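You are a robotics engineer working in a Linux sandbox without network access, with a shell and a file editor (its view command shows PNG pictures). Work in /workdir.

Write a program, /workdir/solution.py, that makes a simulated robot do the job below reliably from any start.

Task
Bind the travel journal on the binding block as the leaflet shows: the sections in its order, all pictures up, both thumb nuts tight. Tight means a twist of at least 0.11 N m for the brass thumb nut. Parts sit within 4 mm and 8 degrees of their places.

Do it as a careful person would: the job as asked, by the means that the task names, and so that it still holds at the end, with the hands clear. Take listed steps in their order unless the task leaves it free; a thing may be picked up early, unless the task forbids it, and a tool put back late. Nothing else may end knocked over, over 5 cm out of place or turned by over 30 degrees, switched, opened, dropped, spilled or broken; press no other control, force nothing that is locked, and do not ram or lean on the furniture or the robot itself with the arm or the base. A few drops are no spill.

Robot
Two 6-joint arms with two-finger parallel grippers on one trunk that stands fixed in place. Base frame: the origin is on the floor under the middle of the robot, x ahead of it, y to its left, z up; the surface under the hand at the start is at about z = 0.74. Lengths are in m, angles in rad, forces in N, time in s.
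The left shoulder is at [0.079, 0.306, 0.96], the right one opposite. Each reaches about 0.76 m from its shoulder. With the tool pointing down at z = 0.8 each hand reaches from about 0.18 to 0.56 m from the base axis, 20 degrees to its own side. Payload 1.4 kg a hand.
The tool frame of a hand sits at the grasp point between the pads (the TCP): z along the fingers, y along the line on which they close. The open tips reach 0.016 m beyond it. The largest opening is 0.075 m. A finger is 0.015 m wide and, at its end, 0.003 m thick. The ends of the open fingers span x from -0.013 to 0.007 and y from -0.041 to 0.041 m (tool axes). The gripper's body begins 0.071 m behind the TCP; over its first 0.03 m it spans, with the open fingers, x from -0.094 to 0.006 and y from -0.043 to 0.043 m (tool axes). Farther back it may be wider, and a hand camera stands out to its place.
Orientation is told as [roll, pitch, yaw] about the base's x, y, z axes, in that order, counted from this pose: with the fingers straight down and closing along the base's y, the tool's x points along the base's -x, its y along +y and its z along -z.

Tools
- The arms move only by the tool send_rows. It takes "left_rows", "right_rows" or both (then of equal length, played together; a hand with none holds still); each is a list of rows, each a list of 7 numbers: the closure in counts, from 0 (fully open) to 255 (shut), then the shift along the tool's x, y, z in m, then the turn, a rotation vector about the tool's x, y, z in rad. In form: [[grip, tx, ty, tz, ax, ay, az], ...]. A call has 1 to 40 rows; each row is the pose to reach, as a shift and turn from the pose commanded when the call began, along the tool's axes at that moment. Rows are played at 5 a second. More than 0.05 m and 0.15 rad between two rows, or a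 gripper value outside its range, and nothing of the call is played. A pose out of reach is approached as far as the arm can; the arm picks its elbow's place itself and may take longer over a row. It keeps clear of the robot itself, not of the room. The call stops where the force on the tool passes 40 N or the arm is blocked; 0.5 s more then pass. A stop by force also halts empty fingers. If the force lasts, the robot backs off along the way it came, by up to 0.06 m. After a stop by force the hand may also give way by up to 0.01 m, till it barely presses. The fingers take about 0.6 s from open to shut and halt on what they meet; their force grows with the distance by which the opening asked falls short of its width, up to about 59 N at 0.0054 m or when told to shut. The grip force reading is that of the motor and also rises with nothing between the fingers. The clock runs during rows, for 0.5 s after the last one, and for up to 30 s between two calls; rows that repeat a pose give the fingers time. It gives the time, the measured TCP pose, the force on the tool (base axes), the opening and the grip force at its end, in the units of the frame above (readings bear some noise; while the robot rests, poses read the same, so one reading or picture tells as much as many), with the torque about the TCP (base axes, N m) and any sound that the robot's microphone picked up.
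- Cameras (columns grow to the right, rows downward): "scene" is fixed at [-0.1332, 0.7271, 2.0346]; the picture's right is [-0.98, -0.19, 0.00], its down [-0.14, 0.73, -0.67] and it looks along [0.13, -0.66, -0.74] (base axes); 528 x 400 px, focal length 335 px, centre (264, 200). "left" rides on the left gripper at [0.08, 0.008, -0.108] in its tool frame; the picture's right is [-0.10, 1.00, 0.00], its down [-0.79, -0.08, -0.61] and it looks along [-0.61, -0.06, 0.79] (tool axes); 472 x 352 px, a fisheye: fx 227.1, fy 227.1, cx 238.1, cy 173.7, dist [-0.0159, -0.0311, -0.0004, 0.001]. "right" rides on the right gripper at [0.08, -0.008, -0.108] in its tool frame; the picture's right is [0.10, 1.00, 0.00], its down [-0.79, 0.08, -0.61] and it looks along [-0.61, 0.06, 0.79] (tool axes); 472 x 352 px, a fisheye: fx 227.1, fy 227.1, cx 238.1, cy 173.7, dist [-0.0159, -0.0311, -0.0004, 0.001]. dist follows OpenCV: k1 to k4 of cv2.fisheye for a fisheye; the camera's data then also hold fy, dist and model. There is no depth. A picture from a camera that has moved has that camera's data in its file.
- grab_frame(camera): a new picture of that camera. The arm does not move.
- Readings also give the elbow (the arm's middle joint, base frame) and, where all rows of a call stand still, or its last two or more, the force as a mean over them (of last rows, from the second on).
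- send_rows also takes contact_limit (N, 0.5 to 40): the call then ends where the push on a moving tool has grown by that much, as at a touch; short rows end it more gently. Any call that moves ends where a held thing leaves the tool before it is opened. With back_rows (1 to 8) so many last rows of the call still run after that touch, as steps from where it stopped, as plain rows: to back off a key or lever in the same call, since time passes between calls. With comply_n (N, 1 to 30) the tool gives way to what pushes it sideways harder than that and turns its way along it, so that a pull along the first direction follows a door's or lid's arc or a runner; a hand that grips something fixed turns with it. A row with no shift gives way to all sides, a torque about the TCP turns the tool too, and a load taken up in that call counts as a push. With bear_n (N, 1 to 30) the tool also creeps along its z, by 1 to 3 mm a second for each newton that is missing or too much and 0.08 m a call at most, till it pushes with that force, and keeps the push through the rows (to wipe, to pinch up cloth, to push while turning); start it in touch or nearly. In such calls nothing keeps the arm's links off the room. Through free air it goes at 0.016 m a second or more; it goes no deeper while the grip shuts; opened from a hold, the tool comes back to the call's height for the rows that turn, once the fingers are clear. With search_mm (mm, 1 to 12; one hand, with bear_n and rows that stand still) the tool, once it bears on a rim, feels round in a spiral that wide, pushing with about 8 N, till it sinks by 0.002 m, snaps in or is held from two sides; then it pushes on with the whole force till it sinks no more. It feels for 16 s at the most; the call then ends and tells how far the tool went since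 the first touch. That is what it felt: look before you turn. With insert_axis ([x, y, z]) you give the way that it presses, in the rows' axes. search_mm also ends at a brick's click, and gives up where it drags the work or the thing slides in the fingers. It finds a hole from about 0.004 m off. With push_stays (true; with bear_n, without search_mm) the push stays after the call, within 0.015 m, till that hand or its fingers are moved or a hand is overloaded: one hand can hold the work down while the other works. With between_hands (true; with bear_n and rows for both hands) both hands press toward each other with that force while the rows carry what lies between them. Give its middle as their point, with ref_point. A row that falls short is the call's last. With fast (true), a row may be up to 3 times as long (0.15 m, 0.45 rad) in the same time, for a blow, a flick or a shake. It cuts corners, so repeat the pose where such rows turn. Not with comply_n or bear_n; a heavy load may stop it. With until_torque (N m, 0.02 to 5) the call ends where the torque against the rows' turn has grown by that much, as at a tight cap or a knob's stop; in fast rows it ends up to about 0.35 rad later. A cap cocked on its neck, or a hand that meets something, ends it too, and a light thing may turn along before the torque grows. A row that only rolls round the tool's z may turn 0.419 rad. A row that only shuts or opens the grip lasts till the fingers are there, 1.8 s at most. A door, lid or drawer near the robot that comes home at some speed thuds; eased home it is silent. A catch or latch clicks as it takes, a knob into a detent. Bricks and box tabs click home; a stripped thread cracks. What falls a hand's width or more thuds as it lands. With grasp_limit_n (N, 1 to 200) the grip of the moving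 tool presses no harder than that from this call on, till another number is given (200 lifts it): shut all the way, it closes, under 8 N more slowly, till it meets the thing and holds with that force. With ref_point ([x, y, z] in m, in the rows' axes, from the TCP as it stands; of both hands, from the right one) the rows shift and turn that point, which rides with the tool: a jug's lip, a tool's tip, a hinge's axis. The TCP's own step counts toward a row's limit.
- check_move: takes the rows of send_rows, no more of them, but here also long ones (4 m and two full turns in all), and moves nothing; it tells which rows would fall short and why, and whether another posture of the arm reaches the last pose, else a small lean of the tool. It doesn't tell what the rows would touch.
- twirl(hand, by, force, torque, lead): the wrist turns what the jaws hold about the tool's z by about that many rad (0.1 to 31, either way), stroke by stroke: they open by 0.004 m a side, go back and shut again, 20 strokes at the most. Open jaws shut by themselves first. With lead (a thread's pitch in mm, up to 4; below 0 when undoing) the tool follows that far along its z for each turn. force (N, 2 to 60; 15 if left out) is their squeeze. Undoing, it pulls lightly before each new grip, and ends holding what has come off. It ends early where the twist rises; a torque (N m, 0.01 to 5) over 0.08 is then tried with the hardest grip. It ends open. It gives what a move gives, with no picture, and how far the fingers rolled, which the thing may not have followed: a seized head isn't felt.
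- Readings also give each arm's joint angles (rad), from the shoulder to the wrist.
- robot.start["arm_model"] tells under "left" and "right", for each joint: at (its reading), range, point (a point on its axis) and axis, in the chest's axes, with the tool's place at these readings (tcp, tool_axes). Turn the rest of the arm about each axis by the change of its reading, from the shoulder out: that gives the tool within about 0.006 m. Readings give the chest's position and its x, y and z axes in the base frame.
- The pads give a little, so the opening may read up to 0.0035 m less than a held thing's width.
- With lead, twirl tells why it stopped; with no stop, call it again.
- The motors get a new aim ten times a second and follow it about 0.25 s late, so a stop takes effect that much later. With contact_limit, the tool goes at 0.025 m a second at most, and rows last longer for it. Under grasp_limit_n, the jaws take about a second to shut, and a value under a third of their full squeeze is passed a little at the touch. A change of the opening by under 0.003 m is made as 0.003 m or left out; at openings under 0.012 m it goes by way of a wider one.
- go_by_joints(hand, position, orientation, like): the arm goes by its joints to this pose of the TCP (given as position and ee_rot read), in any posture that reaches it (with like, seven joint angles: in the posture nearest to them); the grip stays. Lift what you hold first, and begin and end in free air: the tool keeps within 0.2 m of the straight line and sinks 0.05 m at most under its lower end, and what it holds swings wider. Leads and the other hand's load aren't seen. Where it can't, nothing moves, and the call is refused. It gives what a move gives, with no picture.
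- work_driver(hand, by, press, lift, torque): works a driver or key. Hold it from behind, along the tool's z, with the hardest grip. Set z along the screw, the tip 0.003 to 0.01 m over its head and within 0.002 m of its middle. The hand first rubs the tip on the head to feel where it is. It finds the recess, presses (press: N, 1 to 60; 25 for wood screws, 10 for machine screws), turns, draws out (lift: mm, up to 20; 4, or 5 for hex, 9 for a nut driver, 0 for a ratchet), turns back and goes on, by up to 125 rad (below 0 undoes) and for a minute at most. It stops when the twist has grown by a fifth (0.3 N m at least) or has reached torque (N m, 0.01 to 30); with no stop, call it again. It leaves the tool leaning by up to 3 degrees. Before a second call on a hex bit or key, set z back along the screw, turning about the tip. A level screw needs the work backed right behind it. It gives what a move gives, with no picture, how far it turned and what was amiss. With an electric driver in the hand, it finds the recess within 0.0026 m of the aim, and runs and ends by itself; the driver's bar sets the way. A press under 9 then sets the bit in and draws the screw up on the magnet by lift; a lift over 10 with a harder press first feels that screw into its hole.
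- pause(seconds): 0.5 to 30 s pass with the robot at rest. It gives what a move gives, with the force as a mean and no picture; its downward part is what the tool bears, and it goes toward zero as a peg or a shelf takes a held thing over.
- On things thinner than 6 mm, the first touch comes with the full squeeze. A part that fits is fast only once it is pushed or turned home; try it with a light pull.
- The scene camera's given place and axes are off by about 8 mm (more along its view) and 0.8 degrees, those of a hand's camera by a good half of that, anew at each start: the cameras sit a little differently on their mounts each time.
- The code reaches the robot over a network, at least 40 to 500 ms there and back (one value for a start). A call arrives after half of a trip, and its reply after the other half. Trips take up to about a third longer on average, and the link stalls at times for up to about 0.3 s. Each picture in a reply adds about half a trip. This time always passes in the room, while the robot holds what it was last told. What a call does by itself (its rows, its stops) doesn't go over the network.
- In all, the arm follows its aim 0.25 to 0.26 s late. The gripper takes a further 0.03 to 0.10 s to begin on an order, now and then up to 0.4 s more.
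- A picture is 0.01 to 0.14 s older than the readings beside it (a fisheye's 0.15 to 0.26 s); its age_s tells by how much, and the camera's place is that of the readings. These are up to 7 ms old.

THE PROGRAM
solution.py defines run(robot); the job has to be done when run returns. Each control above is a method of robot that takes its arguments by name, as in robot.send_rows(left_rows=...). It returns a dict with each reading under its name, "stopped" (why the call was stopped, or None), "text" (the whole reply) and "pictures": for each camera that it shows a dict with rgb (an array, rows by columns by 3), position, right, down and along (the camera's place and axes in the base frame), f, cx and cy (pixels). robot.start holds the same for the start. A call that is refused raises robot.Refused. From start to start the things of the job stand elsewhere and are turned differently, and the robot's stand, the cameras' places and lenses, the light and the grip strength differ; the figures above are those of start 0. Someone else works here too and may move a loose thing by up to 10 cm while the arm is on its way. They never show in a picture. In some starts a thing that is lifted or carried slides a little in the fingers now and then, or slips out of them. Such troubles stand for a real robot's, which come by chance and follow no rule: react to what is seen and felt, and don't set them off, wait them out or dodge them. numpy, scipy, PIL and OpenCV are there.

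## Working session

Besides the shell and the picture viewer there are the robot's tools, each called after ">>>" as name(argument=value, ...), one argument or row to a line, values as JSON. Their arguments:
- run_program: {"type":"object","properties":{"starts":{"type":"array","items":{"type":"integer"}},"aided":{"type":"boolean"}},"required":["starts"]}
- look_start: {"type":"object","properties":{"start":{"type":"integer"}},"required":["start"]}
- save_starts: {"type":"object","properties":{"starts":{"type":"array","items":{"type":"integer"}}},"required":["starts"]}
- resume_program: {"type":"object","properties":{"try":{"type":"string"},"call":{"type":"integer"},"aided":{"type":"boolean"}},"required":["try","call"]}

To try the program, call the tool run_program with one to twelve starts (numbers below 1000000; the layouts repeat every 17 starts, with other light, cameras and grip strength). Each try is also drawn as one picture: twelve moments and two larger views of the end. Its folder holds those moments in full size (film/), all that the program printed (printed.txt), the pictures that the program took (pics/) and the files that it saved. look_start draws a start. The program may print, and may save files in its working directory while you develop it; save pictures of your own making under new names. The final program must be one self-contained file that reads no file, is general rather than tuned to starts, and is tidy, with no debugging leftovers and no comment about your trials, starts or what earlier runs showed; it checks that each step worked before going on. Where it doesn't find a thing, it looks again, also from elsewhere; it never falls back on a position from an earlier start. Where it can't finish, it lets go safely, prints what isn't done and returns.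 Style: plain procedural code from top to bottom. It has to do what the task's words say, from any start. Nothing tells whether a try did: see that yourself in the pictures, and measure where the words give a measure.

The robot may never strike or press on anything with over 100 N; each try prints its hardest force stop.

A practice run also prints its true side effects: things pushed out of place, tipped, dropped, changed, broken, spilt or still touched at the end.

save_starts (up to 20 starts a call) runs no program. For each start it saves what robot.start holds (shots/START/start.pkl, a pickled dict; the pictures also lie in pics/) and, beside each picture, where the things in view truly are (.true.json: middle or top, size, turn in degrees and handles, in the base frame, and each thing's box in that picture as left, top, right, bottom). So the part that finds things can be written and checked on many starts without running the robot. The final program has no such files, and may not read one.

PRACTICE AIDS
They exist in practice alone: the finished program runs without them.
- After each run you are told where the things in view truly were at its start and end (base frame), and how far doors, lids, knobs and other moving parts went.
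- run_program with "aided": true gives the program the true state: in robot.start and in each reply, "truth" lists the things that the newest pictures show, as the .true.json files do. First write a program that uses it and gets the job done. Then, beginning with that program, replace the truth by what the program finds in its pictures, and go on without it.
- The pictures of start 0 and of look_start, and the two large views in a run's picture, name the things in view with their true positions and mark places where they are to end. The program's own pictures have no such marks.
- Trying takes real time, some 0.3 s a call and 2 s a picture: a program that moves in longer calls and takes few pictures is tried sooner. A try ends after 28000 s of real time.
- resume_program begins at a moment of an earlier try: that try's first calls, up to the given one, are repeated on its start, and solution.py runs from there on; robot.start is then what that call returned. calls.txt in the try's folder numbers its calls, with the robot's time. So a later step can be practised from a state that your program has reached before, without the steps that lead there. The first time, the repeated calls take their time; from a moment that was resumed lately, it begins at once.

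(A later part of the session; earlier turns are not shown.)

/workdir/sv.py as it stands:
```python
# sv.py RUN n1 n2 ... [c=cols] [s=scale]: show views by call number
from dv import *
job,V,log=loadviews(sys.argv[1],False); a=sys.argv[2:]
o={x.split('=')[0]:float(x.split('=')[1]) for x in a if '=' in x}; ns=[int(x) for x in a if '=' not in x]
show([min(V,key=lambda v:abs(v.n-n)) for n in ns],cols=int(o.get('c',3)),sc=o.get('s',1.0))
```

>>> run_program(
  starts=[4,7,8,15,9,12,13,5],
  aided=true,
)

```text
start 4: the program ran to its end; ended at 235 s after 97 calls; force stops 0; side effects: none; picture: runs/033_start4/film.png
truly, at the start (base frame, m): binding block middle [0.451, 0.174, 0.755], turned -86.0 degrees; brass post bar middle [0.719, -0.143, 0.746], turned 43.0 degrees; black back cover middle [0.318, 0.199, 0.756], turned -102.0 degrees; purple journal section middle [0.407, -0.038, 0.756], turned -88.0 degrees; yellow journal section middle [0.353, 0.434, 0.756], turned -102.0 degrees; teal journal section middle [0.611, 0.379, 0.756], turned -102.0 degrees; red journal section middle [0.495, -0.034, 0.756], turned -88.0 degrees; green journal section middle [0.439, 0.415, 0.756], turned -102.0 degrees; pink journal section middle [0.582, -0.031, 0.756], turned -88.0 degrees; blue journal section middle [0.525, 0.397, 0.756], turned -102.0 degrees; orange journal section middle [0.319, -0.041, 0.756], turned -88.0 degrees; brown front cover middle [0.617, 0.183, 0.756], turned -77.0 degrees; brass thumb nut middle [0.284, -0.19, 0.746], turned 90.0 degrees; brass thumb nut middle [0.257, 0.005, 0.746], turned 159.0 degrees; white card box left front ear middle [0.364, -0.481, 0.741], turned to -0.0 degrees (shut 90.0, open 0.0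); red paint tube middle [0.375, -0.348, 0.75], turned -82.0 degrees
truly, at the end (base frame, m): binding block middle [0.451, 0.174, 0.755], turned -86.0 degrees; brass post bar middle [0.719, -0.143, 0.746], turned 43.0 degrees; black back cover middle [0.318, 0.199, 0.756], turned -102.0 degrees; purple journal section middle [0.407, -0.038, 0.756], turned -88.0 degrees; yellow journal section middle [0.353, 0.434, 0.756], turned -102.0 degrees; teal journal section middle [0.611, 0.379, 0.756], turned -102.0 degrees; red journal section middle [0.495, -0.034, 0.756], turned -88.0 degrees; green journal section middle [0.439, 0.415, 0.756], turned -102.0 degrees; pink journal section middle [0.582, -0.031, 0.756], turned -88.0 degrees; blue journal section middle [0.525, 0.397, 0.756], turned -102.0 degrees; orange journal section middle [0.319, -0.041, 0.756], turned -88.0 degrees; brown front cover middle [0.617, 0.183, 0.756], turned -77.0 degrees; leather washer middle [0.549, -0.214, 0.758], turned 99.0 degrees; leather washer middle [0.598, -0.206, 0.758], turned 99.0 degrees; brass thumb nut middle [0.284, -0.19, 0.746], turned 90.0 degrees; brass thumb nut middle [0.257, 0.005, 0.746], turned 159.0 degrees
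truly, parts that move: white card box left front ear turns from 90 (shut) to 0 (open) degrees: -0 at the start, -0 to -0 on the way, -0 at the end; white card box left side turns from 90 (shut) to 0 (open) degrees: 0 at the start, 0 to 0 on the way, 0 at the end
Stopped, as there is no way to take the bar. Not done: the post bar in its pocket; the back cover laid on; the purple section laid on; the yellow section laid on; the teal section laid on; the red section laid on; the green section laid on; the pink section laid on; the blue section laid on; the orange section laid on; the front cover laid on; the first washer on; the second washer on; the first nut on; the second nut on; the stack evened up; the first nut tight; the second nut tight; the first nut tight; the second nut tight; the stack evened up again.
calls 97 t 235 pictures 38 mishaps 6

start 7: the program ran to its end; ended at 2158 s after 873 calls; force stops 0; side effects: none; picture: runs/033_start7/film.png
truly, at the start (base frame, m): binding block middle [0.512, 0.017, 0.755], turned -96.0 degrees; brass post bar middle [0.618, -0.409, 0.77], turned 21.0 degrees; black back cover middle [0.387, 0.039, 0.756], turned -91.0 degrees; purple journal section middle [0.441, -0.193, 0.756], turned -94.0 degrees; yellow journal section middle [0.369, 0.236, 0.756], turned -83.0 degrees; teal journal section middle [0.631, 0.269, 0.756], turned -83.0 degrees; red journal section middle [0.529, -0.199, 0.756], turned -94.0 degrees; green journal section middle [0.456, 0.247, 0.756], turned -83.0 degrees; pink journal section middle [0.616, -0.206, 0.756], turned -94.0 degrees; blue journal section middle [0.543, 0.258, 0.756], turned -83.0 degrees; orange journal section middle [0.353, -0.186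, 0.756], turned -94.0 degrees; brown front cover middle [0.664, -0.009, 0.756], turned -100.0 degrees; leather washer middle [0.485, -0.338, 0.758], turned 90.0 degrees; leather washer middle [0.535, -0.338, 0.758], turned 90.0 degrees; brass thumb nut middle [0.48, -0.412, 0.746], turned -169.0 degrees; brass thumb nut middle [0.325, -0.305, 0.746], turned -111.0 degrees
truly, at the end (base frame, m): binding block middle [0.512, 0.017, 0.755], turned -96.0 degrees; black back cover middle [0.511, 0.017, 0.772], turned -97.0 degrees; purple journal section middle [0.511, 0.017, 0.775], turned -97.0 degrees; yellow journal section middle [0.512, 0.017, 0.779], turned -97.0 degrees; teal journal section middle [0.512, 0.017, 0.783], turned -97.0 degrees; red journal section middle [0.512, 0.017, 0.787], turned -97.0 degrees; green journal section middle [0.512, 0.017, 0.791], turned -97.0 degrees; pink journal section middle [0.512, 0.017, 0.795], turned -97.0 degrees; blue journal section middle [0.511, 0.017, 0.799], turned -97.0 degrees; orange journal section middle [0.511, 0.017, 0.803], turned -97.0 degrees; brown front cover middle [0.511, 0.017, 0.807], turned -97.0 degrees; leather washer middle [0.503, 0.091, 0.811], turned 65.0 degrees; leather washer middle [0.538, 0.089, 0.811], turned 20.0 degrees; brass thumb nut middle [0.502, 0.091, 0.82], turned -128.0 degrees; brass thumb nut middle [0.538, 0.088, 0.82], turned -151.0 degrees; red paint tube middle [0.425, -0.499, 0.75], turned -82.0 degrees
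truly, parts that move: white card box left front ear turns from 90 (shut) to 0 (open) degrees: -0 at the start, -0 to -0 on the way, -0 at the end
The journal is bound.
calls 873 t 2158 pictures 181 mishaps 1

start 8: the program ran to its end; ended at 1906 s after 752 calls; force stops 0; side effects: none; picture: runs/033_start8/film.png
truly, at the start (base frame, m): binding block middle [0.498, 0.091, 0.755], turned -84.0 degrees; brass post bar middle [0.492, -0.361, 0.77], turned 105.0 degrees; black back cover middle [0.369, 0.078, 0.756], turned -81.0 degrees; purple journal section middle [0.462, -0.132, 0.756], turned -95.0 degrees; yellow journal section middle [0.385, 0.349, 0.756], turned -99.0 degrees; teal journal section middle [0.646, 0.307, 0.756], turned -99.0 degrees; red journal section middle [0.549, -0.14, 0.756], turned -95.0 degrees; green journal section middle [0.472, 0.335, 0.756], turned -99.0 degrees; pink journal section middle [0.637, -0.148, 0.756], turned -95.0 degrees; blue journal section middle [0.559, 0.321, 0.756], turned -99.0 degrees; orange journal section middle [0.374, -0.124, 0.756], turned -95.0 degrees; brown front cover middle [0.615, 0.057, 0.756], turned -84.0 degrees; leather washer middle [0.486, -0.282, 0.758], turned 90.0 degrees; leather washer middle [0.536, -0.282, 0.758], turned 90.0 degrees; fittings board middle [0.496, -0.282, 0.749], turned -90.0 degrees; drying rest middle [0.506, -0.136, 0.747], turned -95.0 degrees
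truly, at the end (base frame, m): binding block middle [0.498, 0.091, 0.755], turned -84.0 degrees; black back cover middle [0.499, 0.091, 0.772], turned -83.0 degrees; purple journal section middle [0.499, 0.091, 0.775], turned -83.0 degrees; yellow journal section middle [0.499, 0.091, 0.779], turned -83.0 degrees; teal journal section middle [0.499, 0.092, 0.783], turned -83.0 degrees; red journal section middle [0.499, 0.091, 0.787], turned -83.0 degrees; green journal section middle [0.499, 0.091, 0.791], turned -83.0 degrees; pink journal section middle [0.499, 0.091, 0.795], turned -83.0 degrees; blue journal section middle [0.499, 0.091, 0.799], turned -84.0 degrees; brown front cover middle [0.498, 0.092, 0.807], turned -84.0 degrees; leather washer middle [0.509, 0.165, 0.811], turned 68.0 degrees; leather washer middle [0.472, 0.162, 0.811], turned 74.0 degrees; brass thumb nut middle [0.509, 0.165, 0.82], turned -85.0 degrees; brass thumb nut middle [0.473, 0.162, 0.82], turned -169.0 degrees; red paint tube middle [0.425, -0.449, 0.75], turned -82.0 degrees; white card box left front ear middle [0.414, -0.581, 0.741], turned to -0.0 degrees (shut 90.0, open 0.0)
truly, parts that move: white card box left front ear turns from 90 (shut) to 0 (open) degrees: -0 at the start, -0 to -0 on the way, -0 at the end; white card box inner wall turns from 90 (shut) to 0 (open) degrees: 0 at the start, 0 to 0 on the way, 0 at the end
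The journal is bound.
calls 752 t 1906 pictures 167 mishaps 0

start 15: the program ran to its end; ended at 2289 s after 877 calls; force stops 0; side effects: none; picture: runs/033_start15/film.png
truly, at the start (base frame, m): binding block middle [0.518, 0.042, 0.755], turned -99.0 degrees; brass post bar middle [0.594, -0.406, 0.77], turned -69.0 degrees; black back cover middle [0.363, 0.032, 0.756], turned -103.0 degrees; purple journal section middle [0.459, -0.2, 0.756], turned -84.0 degrees; yellow journal section middle [0.364, 0.246, 0.756], turned -84.0 degrees; teal journal section middle [0.627, 0.272, 0.756], turned -84.0 degrees; red journal section middle [0.547, -0.191, 0.756], turned -84.0 degrees; green journal section middle [0.452, 0.255, 0.756], turned -84.0 degrees; pink journal section middle [0.634, -0.182, 0.756], turned -84.0 degrees; blue journal section middle [0.539, 0.263, 0.756], turned -84.0 degrees; orange journal section middle [0.372, -0.209, 0.756], turned -84.0 degrees; brown front cover middle [0.655, 0.013, 0.756], turned -94.0 degrees; leather washer middle [0.485, -0.338, 0.758], turned 90.0 degrees; leather washer middle [0.535, -0.338, 0.758], turned 90.0 degrees; brass thumb nut middle [0.34, -0.087, 0.746], turned 32.0 degrees; brass thumb nut middle [0.427, -0.395, 0.746], turned 144.0 degrees
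truly, at the end (base frame, m): binding block middle [0.518, 0.042, 0.755], turned -99.0 degrees; black back cover middle [0.518, 0.043, 0.772], turned -99.0 degrees; purple journal section middle [0.518, 0.043, 0.775], turned -99.0 degrees; yellow journal section middle [0.518, 0.042, 0.779], turned -99.0 degrees; teal journal section middle [0.518, 0.043, 0.783], turned -99.0 degrees; red journal section middle [0.518, 0.043, 0.787], turned -99.0 degrees; green journal section middle [0.518, 0.043, 0.791], turned -99.0 degrees; pink journal section middle [0.518, 0.043, 0.795], turned -99.0 degrees; blue journal section middle [0.518, 0.043, 0.799], turned -99.0 degrees; orange journal section middle [0.518, 0.043, 0.803], turned -99.0 degrees; brown front cover middle [0.518, 0.043, 0.807], turned -99.0 degrees; leather washer middle [0.546, 0.112, 0.811], turned -160.0 degrees; leather washer middle [0.512, 0.118, 0.811], turned 93.0 degrees; brass thumb nut middle [0.547, 0.111, 0.82], turned 64.0 degrees; brass thumb nut middle [0.511, 0.118, 0.82], turned -160.0 degrees; red paint tube middle [0.425, -0.499, 0.75], turned -82.0 degrees
The journal is bound.
calls 877 t 2288 pictures 178 mishaps 0

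start 9: the program ran to its end; ended at 996 s after 440 calls; force stops 0; side effects: none; picture: runs/033_start9/film.png
truly, at the start (base frame, m): binding block middle [0.486, 0.167, 0.755], turned -89.0 degrees; brass post bar middle [0.557, -0.255, 0.77], turned -159.0 degrees; black back cover middle [0.366, 0.168, 0.756], turned -96.0 degrees; purple journal section middle [0.417, -0.039, 0.756], turned -93.0 degrees; yellow journal section middle [0.337, 0.397, 0.756], turned -94.0 degrees; teal journal section middle [0.6, 0.381, 0.756], turned -94.0 degrees; red journal section middle [0.505, -0.044, 0.756], turned -93.0 degrees; green journal section middle [0.425, 0.392, 0.756], turned -94.0 degrees; pink journal section middle [0.593, -0.049, 0.756], turned -93.0 degrees; blue journal section middle [0.512, 0.386, 0.756], turned -94.0 degrees; orange journal section middle [0.33, -0.034, 0.756], turned -93.0 degrees; brown front cover middle [0.604, 0.167, 0.756], turned -87.0 degrees; leather washer middle [0.435, -0.188, 0.758], turned 90.0 degrees; leather washer middle [0.485, -0.188, 0.758], turned 90.0 degrees; brass thumb nut middle [0.274, -0.147, 0.746], turned -106.0 degrees; brass thumb nut middle [0.338, -0.2, 0.754], turned 6.0 degrees
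truly, at the end (base frame, m): binding block middle [0.486, 0.167, 0.755], turned -89.0 degrees; brass post bar middle [0.537, 0.143, 0.79], turned -93.0 degrees; black back cover middle [0.366, 0.168, 0.756], turned -96.0 degrees; purple journal section middle [0.417, -0.039, 0.756], turned -93.0 degrees; yellow journal section middle [0.337, 0.397, 0.756], turned -94.0 degrees; teal journal section middle [0.6, 0.381, 0.756], turned -94.0 degrees; red journal section middle [0.505, -0.044, 0.756], turned -93.0 degrees; green journal section middle [0.425, 0.392, 0.756], turned -94.0 degrees; pink journal section middle [0.593, -0.049, 0.756], turned -93.0 degrees; blue journal section middle [0.512, 0.386, 0.756], turned -94.0 degrees; orange journal section middle [0.33, -0.034, 0.756], turned -93.0 degrees; brown front cover middle [0.604, 0.167, 0.756], turned -87.0 degrees; leather washer middle [0.435, -0.188, 0.758], turned 90.0 degrees; leather washer middle [0.485, -0.188, 0.758], turned 90.0 degrees; brass thumb nut middle [0.274, -0.147, 0.746], turned -106.0 degrees; brass thumb nut middle [0.338, -0.2, 0.754], turned 6.0 degrees
truly, parts that move: white card box left side turns from 90 (shut) to 0 (open) degrees: 0 at the start, 0 to 0 on the way, 0 at the end; white card box left back ear turns from 90 (shut) to 0 (open) degrees: 0 at the start, 0 to 0 on the way, 0 at the end; white card box inner wall turns from 90 (shut) to 0 (open) degrees: 0 at the start, 0 to 0 on the way, 0 at the end; white card box front wall turns from 90 (shut) to 0 (open) degrees: -0 at the start, -0 to -0 on the way, -0 at the end; white card box left front ear turns from 90 (shut) to 0 (open) degrees: -0 at the start, -0 to -0 on the way, -0 at the end
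Stopped, as the bar is not to be found. Not done: the post bar in its pocket; the back cover laid on; the purple section laid on; the yellow section laid on; the teal section laid on; the red section laid on; the green section laid on; the pink section laid on; the blue section laid on; the orange section laid on; the front cover laid on; the first washer on; the second washer on; the first nut on; the second nut on; the stack evened up; the first nut tight; the second nut tight; the first nut tight; the second nut tight; the stack evened up again.
calls 440 t 996 pictures 185 mishaps 6

start 12: the program ran to its end; ended at 1711 s after 846 calls; force stops 0; side effects: none; picture: runs/033_start12/film.png
truly, at the start (base frame, m): binding block middle [0.46, 0.123, 0.755], turned -89.0 degrees; brass post bar middle [0.275, -0.22, 0.77], turned -153.0 degrees; black back cover middle [0.334, 0.161, 0.756], turned -68.0 degrees; purple journal section middle [0.412, -0.091, 0.756], turned -94.0 degrees; yellow journal section middle [0.325, 0.363, 0.756], turned -85.0 degrees; teal journal section middle [0.588, 0.387, 0.756], turned -85.0 degrees; red journal section middle [0.5, -0.097, 0.756], turned -94.0 degrees; green journal section middle [0.413, 0.371, 0.756], turned -85.0 degrees; pink journal section middle [0.588, -0.104, 0.756], turned -94.0 degrees; blue journal section middle [0.5, 0.379, 0.756], turned -85.0 degrees; orange journal section middle [0.325, -0.084, 0.756], turned -94.0 degrees; brown front cover middle [0.574, 0.163, 0.756], turned -101.0 degrees; leather washer middle [0.435, -0.236, 0.758], turned 90.0 degrees; leather washer middle [0.485, -0.237, 0.758], turned 90.0 degrees; brass thumb nut middle [0.519, -0.298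, 0.746], turned -159.0 degrees; brass thumb nut middle [0.664, -0.327, 0.746], turned -149.0 degrees
truly, at the end (base frame, m): binding block middle [0.46, 0.123, 0.755], turned -89.0 degrees; brass post bar middle [0.46, 0.192, 0.797], turned 91.0 degrees; black back cover middle [0.461, 0.127, 0.775], turned -89.0 degrees; purple journal section middle [0.333, 0.164, 0.756], turned -68.0 degrees; yellow journal section middle [0.325, 0.363, 0.756], turned -85.0 degrees; teal journal section middle [0.588, 0.387, 0.756], turned -85.0 degrees; red journal section middle [0.5, -0.097, 0.756], turned -94.0 degrees; green journal section middle [0.413, 0.371, 0.756], turned -85.0 degrees; pink journal section middle [0.588, -0.104, 0.756], turned -94.0 degrees; blue journal section middle [0.5, 0.379, 0.756], turned -85.0 degrees; orange journal section middle [0.325, -0.084, 0.756], turned -94.0 degrees; brown front cover middle [0.574, 0.163, 0.756], turned -101.0 degrees; leather washer middle [0.435, -0.236, 0.758], turned 90.0 degrees; leather washer middle [0.485, -0.237, 0.758], turned 90.0 degrees; brass thumb nut middle [0.519, -0.298, 0.746], turned -159.0 degrees; brass thumb nut middle [0.664, -0.327, 0.746], turned -149.0 degrees
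truly, parts that move: white card box left back ear turns from 90 (shut) to 0 (open) degrees: 0 at the start, 0 to 0 on the way, 0 at the end; white card box left front ear turns from 90 (shut) to 0 (open) degrees: -0 at the start, -0 to -0 on the way, -0 at the end; white card box inner wall turns from 90 (shut) to 0 (open) degrees: 0 at the start, 0 to 0 on the way, 0 at the end
Stopped, as the purple does not go over the posts. Not done: the purple section laid on; the yellow section laid on; the teal section laid on; the red section laid on; the green section laid on; the pink section laid on; the blue section laid on; the orange section laid on; the front cover laid on; the first washer on; the second washer on; the first nut on; the second nut on; the stack evened up; the first nut tight; the second nut tight; the first nut tight; the second nut tight; the stack evened up again.
calls 846 t 1711 pictures 265 mishaps 6

start 13: the program ran to its end; ended at 1927 s after 788 calls; force stops 0; side effects: none; picture: runs/033_start13/film.png
truly, at the start (base frame, m): binding block middle [0.518, 0.096, 0.755], turned -96.0 degrees; brass post bar middle [0.576, -0.342, 0.77], turned -108.0 degrees; black back cover middle [0.375, 0.103, 0.756], turned -108.0 degrees; purple journal section middle [0.465, -0.13, 0.756], turned -90.0 degrees; yellow journal section middle [0.377, 0.343, 0.756], turned -99.0 degrees; teal journal section middle [0.638, 0.302, 0.756], turned -99.0 degrees; red journal section middle [0.553, -0.13, 0.756], turned -90.0 degrees; green journal section middle [0.464, 0.329, 0.756], turned -99.0 degrees; pink journal section middle [0.641, -0.13, 0.756], turned -90.0 degrees; blue journal section middle [0.551, 0.316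, 0.756], turned -99.0 degrees; orange journal section middle [0.377, -0.129, 0.756], turned -90.0 degrees; brown front cover middle [0.676, 0.111, 0.756], turned -86.0 degrees; leather washer middle [0.438, -0.274, 0.758], turned 93.0 degrees; leather washer middle [0.488, -0.271, 0.758], turned 93.0 degrees; brass thumb nut middle [0.378, -0.368, 0.746], turned 34.0 degrees; drying rest middle [0.375, 0.103, 0.747], turned -108.0 degrees
truly, at the end (base frame, m): binding block middle [0.518, 0.096, 0.755], turned -96.0 degrees; black back cover middle [0.517, 0.096, 0.772], turned -96.0 degrees; purple journal section middle [0.517, 0.096, 0.775], turned -96.0 degrees; yellow journal section middle [0.518, 0.096, 0.779], turned -97.0 degrees; teal journal section middle [0.518, 0.096, 0.783], turned -97.0 degrees; red journal section middle [0.517, 0.096, 0.787], turned -96.0 degrees; green journal section middle [0.517, 0.096, 0.791], turned -96.0 degrees; pink journal section middle [0.517, 0.095, 0.795], turned -96.0 degrees; blue journal section middle [0.518, 0.096, 0.799], turned -97.0 degrees; orange journal section middle [0.517, 0.096, 0.803], turned -96.0 degrees; brown front cover middle [0.517, 0.097, 0.807], turned -97.0 degrees; leather washer middle [0.543, 0.166, 0.811], turned -87.0 degrees; red paint tube middle [0.425, -0.449, 0.75], turned -82.0 degrees; white card box left front ear middle [0.414, -0.581, 0.741], turned to -0.0 degrees (shut 90.0, open 0.0); yellow paint tube middle [0.5, -0.449, 0.75], turned -96.0 degrees; fittings board middle [0.448, -0.273, 0.749], turned -87.0 degrees
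truly, parts that move: white card box left side turns from 90 (shut) to 0 (open) degrees: 0 at the start, 0 to 0 on the way, 0 at the end; white card box inner wall turns from 90 (shut) to 0 (open) degrees: 0 at the start, 0 to 0 on the way, 0 at the end; white card box front wall turns from 90 (shut) to 0 (open) degrees: -0 at the start, -0 to -0 on the way, -0 at the end; white card box left front ear turns from 90 (shut) to 0 (open) degrees: -0 at the start, -0 to -0 on the way, -0 at the end
The journal is bound.
calls 788 t 1926 pictures 174 mishaps 0

start 5: the program ran to its end; ended at 1829 s after 750 calls; force stops 0; side effects: none; picture: runs/033_start5/film.png
truly, at the start (base frame, m): binding block middle [0.366, 0.013, 0.755], turned -89.0 degrees; brass post bar middle [0.519, -0.366, 0.77], turned -75.0 degrees; black back cover middle [0.25, 0.062, 0.756], turned -103.0 degrees; purple journal section middle [0.297, -0.195, 0.756], turned -92.0 degrees; yellow journal section middle [0.214, 0.269, 0.756], turned -88.0 degrees; teal journal section middle [0.478, 0.278, 0.756], turned -88.0 degrees; red journal section middle [0.384, -0.199, 0.756], turned -92.0 degrees; green journal section middle [0.302, 0.272, 0.756], turned -88.0 degrees; pink journal section middle [0.472, -0.202, 0.756], turned -92.0 degrees; blue journal section middle [0.39, 0.275, 0.756], turned -88.0 degrees; orange journal section middle [0.209, -0.192, 0.756], turned -92.0 degrees; brown front cover middle [0.5, -0.011, 0.756], turned -100.0 degrees; leather washer middle [0.287, -0.354, 0.758], turned 94.0 degrees; leather washer middle [0.337, -0.35, 0.758], turned 94.0 degrees; brass thumb nut middle [0.233, -0.068, 0.746], turned -12.0 degrees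; brass thumb nut middle [0.471, -0.46, 0.746], turned 52.0 degrees
truly, at the end (base frame, m): binding block middle [0.366, 0.013, 0.755], turned -89.0 degrees; brass post bar middle [0.364, 0.086, 0.796], turned -90.0 degrees; black back cover middle [0.365, 0.013, 0.772], turned -89.0 degrees; purple journal section middle [0.365, 0.013, 0.775], turned -89.0 degrees; yellow journal section middle [0.365, 0.013, 0.779], turned -90.0 degrees; teal journal section middle [0.365, 0.013, 0.783], turned -89.0 degrees; red journal section middle [0.365, 0.013, 0.787], turned -89.0 degrees; green journal section middle [0.366, 0.013, 0.791], turned -90.0 degrees; pink journal section middle [0.365, 0.013, 0.795], turned -89.0 degrees; blue journal section middle [0.366, 0.013, 0.799], turned -89.0 degrees; orange journal section middle [0.364, 0.013, 0.803], turned -90.0 degrees; brown front cover middle [0.364, 0.013, 0.807], turned -90.0 degrees; leather washer middle [0.346, 0.086, 0.811], turned 63.0 degrees; leather washer middle [0.382, 0.086, 0.811], turned -50.0 degrees; brass thumb nut middle [0.382, 0.086, 0.82], turned -41.0 degrees; brass thumb nut middle [0.346, 0.086, 0.82], turned 140.0 degrees
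truly, parts that move: white card box left front ear turns from 90 (shut) to 0 (open) degrees: -0 at the start, -0 to -0 on the way, -0 at the end; white card box left back ear turns from 90 (shut) to 0 (open) degrees: 0 at the start, 0 to 0 on the way, 0 at the end; white card box left side turns from 90 (shut) to 0 (open) degrees: 0 at the start, 0 to 0 on the way, 0 at the end
The journal is bound.
calls 750 t 1829 pictures 173 mishaps 4
```

```bash
cd /workdir && for s in 4 7 9 12 5; do echo "== $s"; grep "!!\|STOPPED\|SOUND" runs/033_start$s/trace.txt | cut -c1-140; done; cat st.sh; awk '$1>=30' runs/033_start4/trace.txt | cut -c1-170 | head -70
```

```text
== 4
  82    206   !! stand_bar_on_block: there is no way to take the bar
  84    210   !! stand_bar_on_block: there is no way to take the bar
  86    214   !! stand_bar_on_block: there is no way to take the bar
  88    217   !! stand_bar_on_block: there is no way to take the bar
  90    220   !! stand_bar_on_block: there is no way to take the bar
  92    224   !! stand_bar_on_block: there is no way to take the bar
== 7
 376    894   [STOPPED send_rows: stopped in row 5 (left hand): the held thing left the tool; the commanded pose is now the measured one]
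 378    896   !! pick: the left arm was stopped: stopped in row 5 (left hand): the held thing left the tool; the commanded pose is now the m
== 9
  71    185  [STOPPED send_rows: stopped in row 7 (left hand): the held thing left the tool; the commanded pose is now the measured one]
  73    186  !! set_bar: the left arm was stopped: stopped in row 7 (left hand): the held thing left the tool; the commanded pose is now the
 152    358  !! set_bar: the bar is not to be found
 221    507  !! set_bar: the bar is not to be found
 289    655  !! set_bar: the bar is not to be found
 363    826  !! set_bar: the bar is not to be found
 435    986  !! set_bar: the bar is not to be found
== 12
 319    660  !! lay_plate: the purple does not lie on the stack
 420    860  !! lay_plate: the purple does not go over the posts
 529   1075  !! lay_plate: the purple does not go over the posts
 626   1275  !! lay_plate: the purple does not go over the posts
 732   1484  !! lay_plate: the purple does not go over the posts
 835   1686  !! lay_plate: the purple does not go over the posts
== 5
 101    269   [STOPPED send_rows: stopped in row 7 (left hand): the held thing left the tool; the commanded pose is now the measured one]
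 103    270   !! pick: the left arm was stopped: stopped in row 7 (left hand): the held thing left the tool; the commanded pose is now the m
 137    342  [STOPPED send_rows: stopped in row 6 (right hand): the held thing left the tool; the commanded pose is now the measured one]
 139    344  !! lay_plate: the right arm was stopped: stopped in row 6 (right hand): the held thing left the tool; the commanded pose is now
 429   1007   !! feel_floor: the right arm was stopped: a pose was out of reach
 436   1022   !! feel_floor: the right arm was stopped: a pose was out of reach
# st.sh RUN fromstep tostep : condensed trace between checkpoints
f=runs/$1/trace.txt
n=$(grep -n "checkpoint $2\$" $f | cut -d: -f1); m=$(grep -n "checkpoint $3\$" $f | cut -d: -f1); [ -z "$m" ] && m='$'
sed -n "${n},${m}p" $f | grep -v "fit_outline\|settle\|look_at_block${4:+\\|$4}" | cut -c1-125 | awk '/swing/ {s=s" "$NF; next} {if (s!="") print "   swing:" s; s=""; print}'
  38     98 ## checkpoint 0
  38     98 set_bar 
  38     98  inspect_small bar
  41    108   fit_small  -> fit s0.78 v1.00 m0.78 <699.3 -162.8 745.1 y-138.4 l82.4>
  43    112   fit_small  -> fit s0.76 v1.00 m0.76 <698.6 -159.6 745.9 y-137.7 l82.5>
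  43    112   inspect_small -> True
  43    112  stand_bar_on_block (,)
  43    112   plan_move  -> R c10.0 p[0. 0. 2.] t50 r0 y-1 via<348.0 -180.0 755.0 y140.0 l83.0>
  43    112   pick bar R c10.0 p[0. 0. 2.] t50 r0 y-1 via<348.0 -180.0 755.0 y140.0 l83.0>
  45    117    fit_small  -> fit s0.33 v1.00 m0.33 <693.0 -163.6 747.2 y-145.1 l81.2>
  45    117    see bar -> None
  45    117    pick -> False
  45    117   inspect_small bar
  47    122    fit_small  -> fit s0.74 v1.00 m0.74 <697.5 -161.7 750.2 y-139.9 l81.3>
  49    126    fit_small  -> fit s0.86 v1.00 m0.86 <697.5 -161.6 744.6 y-138.6 l81.0>
  49    126    inspect_small -> True
  49    126   plan_move  -> R c11.4 p[0. 0. 2.] t50 r-0 y0 via<348.0 -180.0 755.0 y140.0 l83.0>
  49    126   pick bar R c11.4 p[0. 0. 2.] t50 r-0 y0 via<348.0 -180.0 755.0 y140.0 l83.0>
  51    132    fit_small  -> fit s0.28 v1.00 m0.26 <693.8 -164.9 748.8 y-136.7 l80.9>
  51    132    see bar -> None
  51    132    pick -> False
  51    132   inspect_small bar
  54    138    fit_small  -> fit s0.79 v1.00 m0.79 <698.7 -160.6 750.0 y-137.2 l80.8>
  56    142    fit_small  -> fit s0.81 v1.00 m0.81 <697.5 -160.7 747.9 y-138.3 l81.1>
  56    142    inspect_small -> True
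  56    142   plan_move  -> R c12.9 p[0. 0. 2.] t50 r-0 y0 via<348.0 -180.0 755.0 y140.0 l83.0>
  56    142   pick bar R c12.9 p[0. 0. 2.] t50 r-0 y0 via<348.0 -180.0 755.0 y140.0 l83.0>
  58    148    fit_small  -> fit s0.23 v1.00 m0.23 <693.3 -164.8 748.5 y-136.8 l81.4>
  58    148    see bar -> None
  58    148    pick -> False
  58    148   inspect_small bar
  60    153    fit_small  -> fit s0.74 v1.00 m0.74 <697.0 -160.7 748.0 y-137.9 l81.4>
  62    157    fit_small  -> fit s0.81 v1.00 m0.81 <697.5 -160.2 747.3 y-137.6 l81.4>
  62    157    inspect_small -> True
  62    157   plan_move  -> R c14.5 p[0. 0. 2.] t50 r0 y-0 via<348.0 -180.0 755.0 y140.0 l83.0>
  62    157   pick bar R c14.5 p[0. 0. 2.] t50 r0 y-0 via<348.0 -180.0 755.0 y140.0 l83.0>
  64    163    fit_small  -> fit s0.30 v1.00 m0.30 <692.7 -164.7 747.9 y-140.8 l81.3>
  64    163    see bar -> None
  64    163    pick -> False
  64    163   inspect_small bar
  66    168    fit_small  -> fit s0.79 v1.00 m0.79 <700.3 -161.2 750.6 y-135.9 l81.4>
  68    172    fit_small  -> fit s0.80 v1.00 m0.80 <695.9 -161.2 748.2 y-136.5 l81.4>
  68    172    inspect_small -> True
  68    172   plan_move  -> R c16.0 p[0. 0. 2.] t50 r-0 y0 via<348.0 -180.0 755.0 y140.0 l83.0>
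  68    172   pick bar R c16.0 p[0. 0. 2.] t50 r-0 y0 via<348.0 -180.0 755.0 y140.0 l83.0>
  70    178    fit_small  -> fit s0.31 v1.00 m0.31 <695.1 -164.7 748.3 y-131.8 l81.8>
  70    178    see bar -> None
  70    178    pick -> False
  70    178   inspect_small bar
  72    183    fit_small  -> fit s0.73 v1.00 m0.73 <699.3 -160.5 746.9 y-136.2 l81.6>
  74    187    fit_small  -> fit s0.76 v1.00 m0.76 <697.9 -161.1 744.5 y-137.7 l82.6>
  74    187    inspect_small -> True
  74    187   plan_move  -> R c17.5 p[0. 0. 2.] t50 r0 y-0 via<348.0 -180.0 755.0 y140.0 l83.0>
  74    187   pick bar R c17.5 p[0. 0. 2.] t50 r0 y-0 via<348.0 -180.0 755.0 y140.0 l83.0>
  76    193    fit_small  -> fit s0.31 v1.00 m0.31 <691.9 -164.8 747.5 y-141.3 l81.8>
  76    193    see bar -> None
  76    193    pick -> False
  76    193   inspect_small bar
  78    198    fit_small  -> fit s0.74 v1.00 m0.74 <699.3 -161.3 750.0 y-138.0 l81.4>
  80    202    fit_small  -> fit s0.84 v1.00 m0.84 <695.2 -161.6 744.1 y-138.5 l81.4>
  82    206    fit_small  -> fit s0.84 v1.00 m0.84 <696.9 -160.9 743.2 y-139.1 l81.5>
  82    206    inspect_small -> True
  82    206   plan_move  -> None
  82    206   plan_slide  -> c[0. 0. 0.] d[-891.5  453.1    0. ] l0.015
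  82    206   slide bar [0. 0. 0.] [-891.5  453.1    0. ] 0.015
  82    206    plan_hook  -> None
  82    206   !! stand_bar_on_block: there is no way to take the bar
  82    206 free_hands 
  84    210 set_bar 
  84    210  stand_bar_on_block (,)
```

```bash
cd /workdir && sed -n 1,149p src/52_finding.py; python sv.py 033_start4 41 43 45 49 c=2 s=1.5
```

```text
# ---------------------------------------------------------------- looking again

def fits_well(fit, seen=0.4):
    return fit.support > 0.6 and fit.seen > seen


def has_moved(before, now, leeway=1.0):
    return distance(before, now) > 0.004 * leeway or abs(wrap(yaw_of(before) - yaw_of(now))) > 0.02 * leeway


def lean_of(T):
    return np.arccos(np.clip(T[2, 2], -1, 1))


def hole_contrast(view, T):
    """How much a plate's holes stand out from it, or None if they are out of sight."""
    contrasts = []
    for hole in HOLES:
        inner, outer = (colour_at(view, apply(T, hole + ring(radius, 0))) for radius in (0.0015, 0.006))
        if inner is not None and outer is not None:
            contrasts.append(np.linalg.norm(inner - outer) / (np.linalg.norm(outer) + 20))
    return np.mean(contrasts) if contrasts else None


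def holes_first(view, T):
    """The pose of a plain plate, turned round if its holes show at the other end."""
    turned = T @ flat_pose(0, 0, 0, np.pi)
    here, there = hole_contrast(view, T), hole_contrast(view, turned)
    return turned if here is not None and there is not None and there > 2 * here + 0.08 else T


def see(job, view, name, outline=None, seen=0.4):
    """A thing's pose as this view has it, if it is about where it was last; the arms learn from the sighting."""
    thing, outline = job.things[name], outline or outline_of(name)
    if name not in FLAT_THINGS:
        fit = fit_small(view, thing.T, kind_of(name), STANDING * (0.5, 0.5, 0.5, 1, 1, 1))
        if fit.merit < 0.4 and (fit.support < 0.7 or fit.seen < 0.8):
            return None
        return slid_to(view, fit.T, thing.T[2, 3]) if thing.level else fit.T
    fit = fit_flat(view, thing.T, outline, LEVEL if thing.level else 2 * CLOSE)
    if not thing.level:
        return fit.T if fits_well(fit, seen) else None
    moved = has_moved(thing.T, fit.T)
    if moved and (fit.support < 0.8 or fit.seen < 0.45):
        fit, moved = fit_outline(view, thing.T, outline, LEVEL, (5, 3, 2, 2)), False
    if not fits_well(fit, seen) or (not moved and has_moved(thing.T, fit.T, 1.6)):
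        return None
    free = fit_outline(view, fit.T, outline, 3 * CLOSE, (3, 2))
    if moved:
        thing = job.things[name] = thing_at(levelled(fit.T, thing.T[2, 3]), level=True)
    note_sighting(job, view, free, thing)
    calibrate(job, 1)
    T = inverse(view.T) @ fit.T
    fit = fit_outline(placed(view), levelled(view.T @ T, (view.T @ T)[2, 3]), outline, LEVEL, (3, 2))
    return levelled(fit.T, fit.T[2, 3])


def over_block(job, T):
    return (np.abs(apply(inverse(job.things["block"].T), T[:3, 3])[:2]) < BLOCK_HALF).all()


def spot_on_block(job, view, kind):
    """The small parts that lie on top of the block or of its stack."""
    rise = UP * (BLOCK_Z + stack_height(job) - (PEG_Z if kind == "washer" else TABLE_Z))
    fits = spot_small(Record(**{**vars(view), "T": shifted(view.T, -rise)}), kind)
    for fit in fits:
        fit.T = shifted(fit.T, rise)
    return [fit for fit in fits if over_block(job, fit.T)]


def resting(job, T, kind):
    """A small part's pose, moved to the nearest height at which such a part rests there."""
    floors = (TABLE_Z, BOARD_Z, PEG_Z) if kind == "washer" else (TABLE_Z, BOARD_Z)
    if any((np.abs(apply(inverse(rest), T[:3, 3])[:2]) < rest_boxes(name)[0][1][:2]).all() for name, rest in job.rests.items()):
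        floors = (TRAY_Z, REST_Z)
    if over_block(job, T):
        floors = (BLOCK_Z + BLOCK_BASE, BLOCK_Z + stack_height(job))
    steps = np.array(floors) - TABLE_Z + table_height(T, kind) - T[2, 3]
    step = steps[np.abs(steps).argmin()]
    return shifted(T, UP * step) if abs(step) < 0.0045 else T


def has_room(job, T, name):
    """Whether a small part could be there: within reach, not in the air and not inside another thing."""
    middle = apply(T, corners_of(name).mean(0, keepdims=True))
    boxes = obstacles(job, [name], rests=False)
    under = np.r_[middle[0, :2], apply(T, corners_of(name))[:, 2].min() - 0.025]
    borne_up = under[2] < TABLE_Z or clearance(boxes, under[None])[0] < 0.02
    return middle[0, 0] < 0.77 and abs(middle[0, 1]) < 0.62 and borne_up and clearance(boxes, middle)[0] > 0


def sized_bar(job, sightings, T):
    """The bar's pose at T, or at another height if its size in the views suits that better."""
    guesses = [T] + [slid_to(view, fit.T, resting(job, fit.T, "bar")[2, 3]) for view, fit in sightings]
    options = [[fit_small(view, T, "bar", (0.001, 0.001, 0.0005, 0.01, 0.01, 0.03)) for view, _ in sightings] for T in guesses]
    first, second = max(options, key=lambda fits: sum(fit.merit for fit in fits))
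    return between(first.T, second.T, 0.5)


def inspect_small(job, name):
    """Looks at a small part from two sides; False if it is not to be seen near its last place."""
    kind, thing, sightings = kind_of(name), job.things[name], []
    others = [other for other in job.things if other != name and other not in FLAT_THINGS]
    for swing in (-0.75, 0.75, 0):
        middle = apply(thing.T, corners_of(name).mean(0))
        view = past_things(job, look_at(job, middle, 0.07 if kind == "bar" else 0.05, swing), others)
        fits = [fit_small(view, thing.T, kind)] + spot_small(past_things(job, view, FLAT_THINGS), kind)
        fits += spot_on_block(job, view, kind) if over_block(job, thing.T) else []
        fit = max(fits, key=lambda fit: fit.merit - 2 * distance(fit.T, thing.T))
        if fit.merit > 0.5 and distance(fit.T, thing.T) < 0.16:
            sightings.append((view, fit))
            place = agreed_places(sightings, kind)[0]
            agreed = (place.misses < 0.0065).sum() > 1
            thing.T = resting(job, place.T if agreed else fit.T, kind)
            if agreed and has_room(job, thing.T, name):
                if kind == "bar":
                    thing.T = resting(job, sized_bar(job, sightings[-2:], thing.T), kind)
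                return True
        elif not sightings and swing > 0:
            break
    return False


def plate_places(view, name, heights):
    """The poses at which a picture shows this plate."""
    fits = [spot_flat(view, name, z, 2 * ROUGH) for z in heights]
    return sorted([fit for fit in fits if fit], key=lambda fit: -fit.count)


def inspect_plate(job, name):
    """Looks at a plate from above; False if it is not to be seen near its last place."""
    for swing in (0, 0.75):
        last = job.things[name].T
        view = look_at(job, last[:3, 3], 0.09, swing)
        fits = [fit_outline(view, last, outline_of(name), ROUGH, (10, 7, 5, 3, 2, 2))]
        if fits[0].support < 0.9 or fits[0].seen < 0.55:
            fits += plate_places(view, name, (last[2, 3], REST_Z + thickness(name)))
            fits += [fit_flat(view, levelled(fit.T, last[2, 3]), outline_of(name), 1.5 * CLOSE) for fit in fits if fit.support > 0.4]
        fit = max(fits, key=worth)
        if fit.support > 0.65 and fit.seen > 0.55:
            T = holes_first(view, fit.T) if name == "back" else fit.T
            tops = [floor + thickness(name) for floor in (REST_Z, TABLE_Z) if abs(floor + thickness(name) - T[2, 3]) < 0.0045]
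            level = bool(tops) and lean_of(T) < 0.03
            job.things[name] = thing_at(levelled(T, tops[0]) if level else T, level)
            if distance(T, last) < 0.05:
                return True
    return False
```

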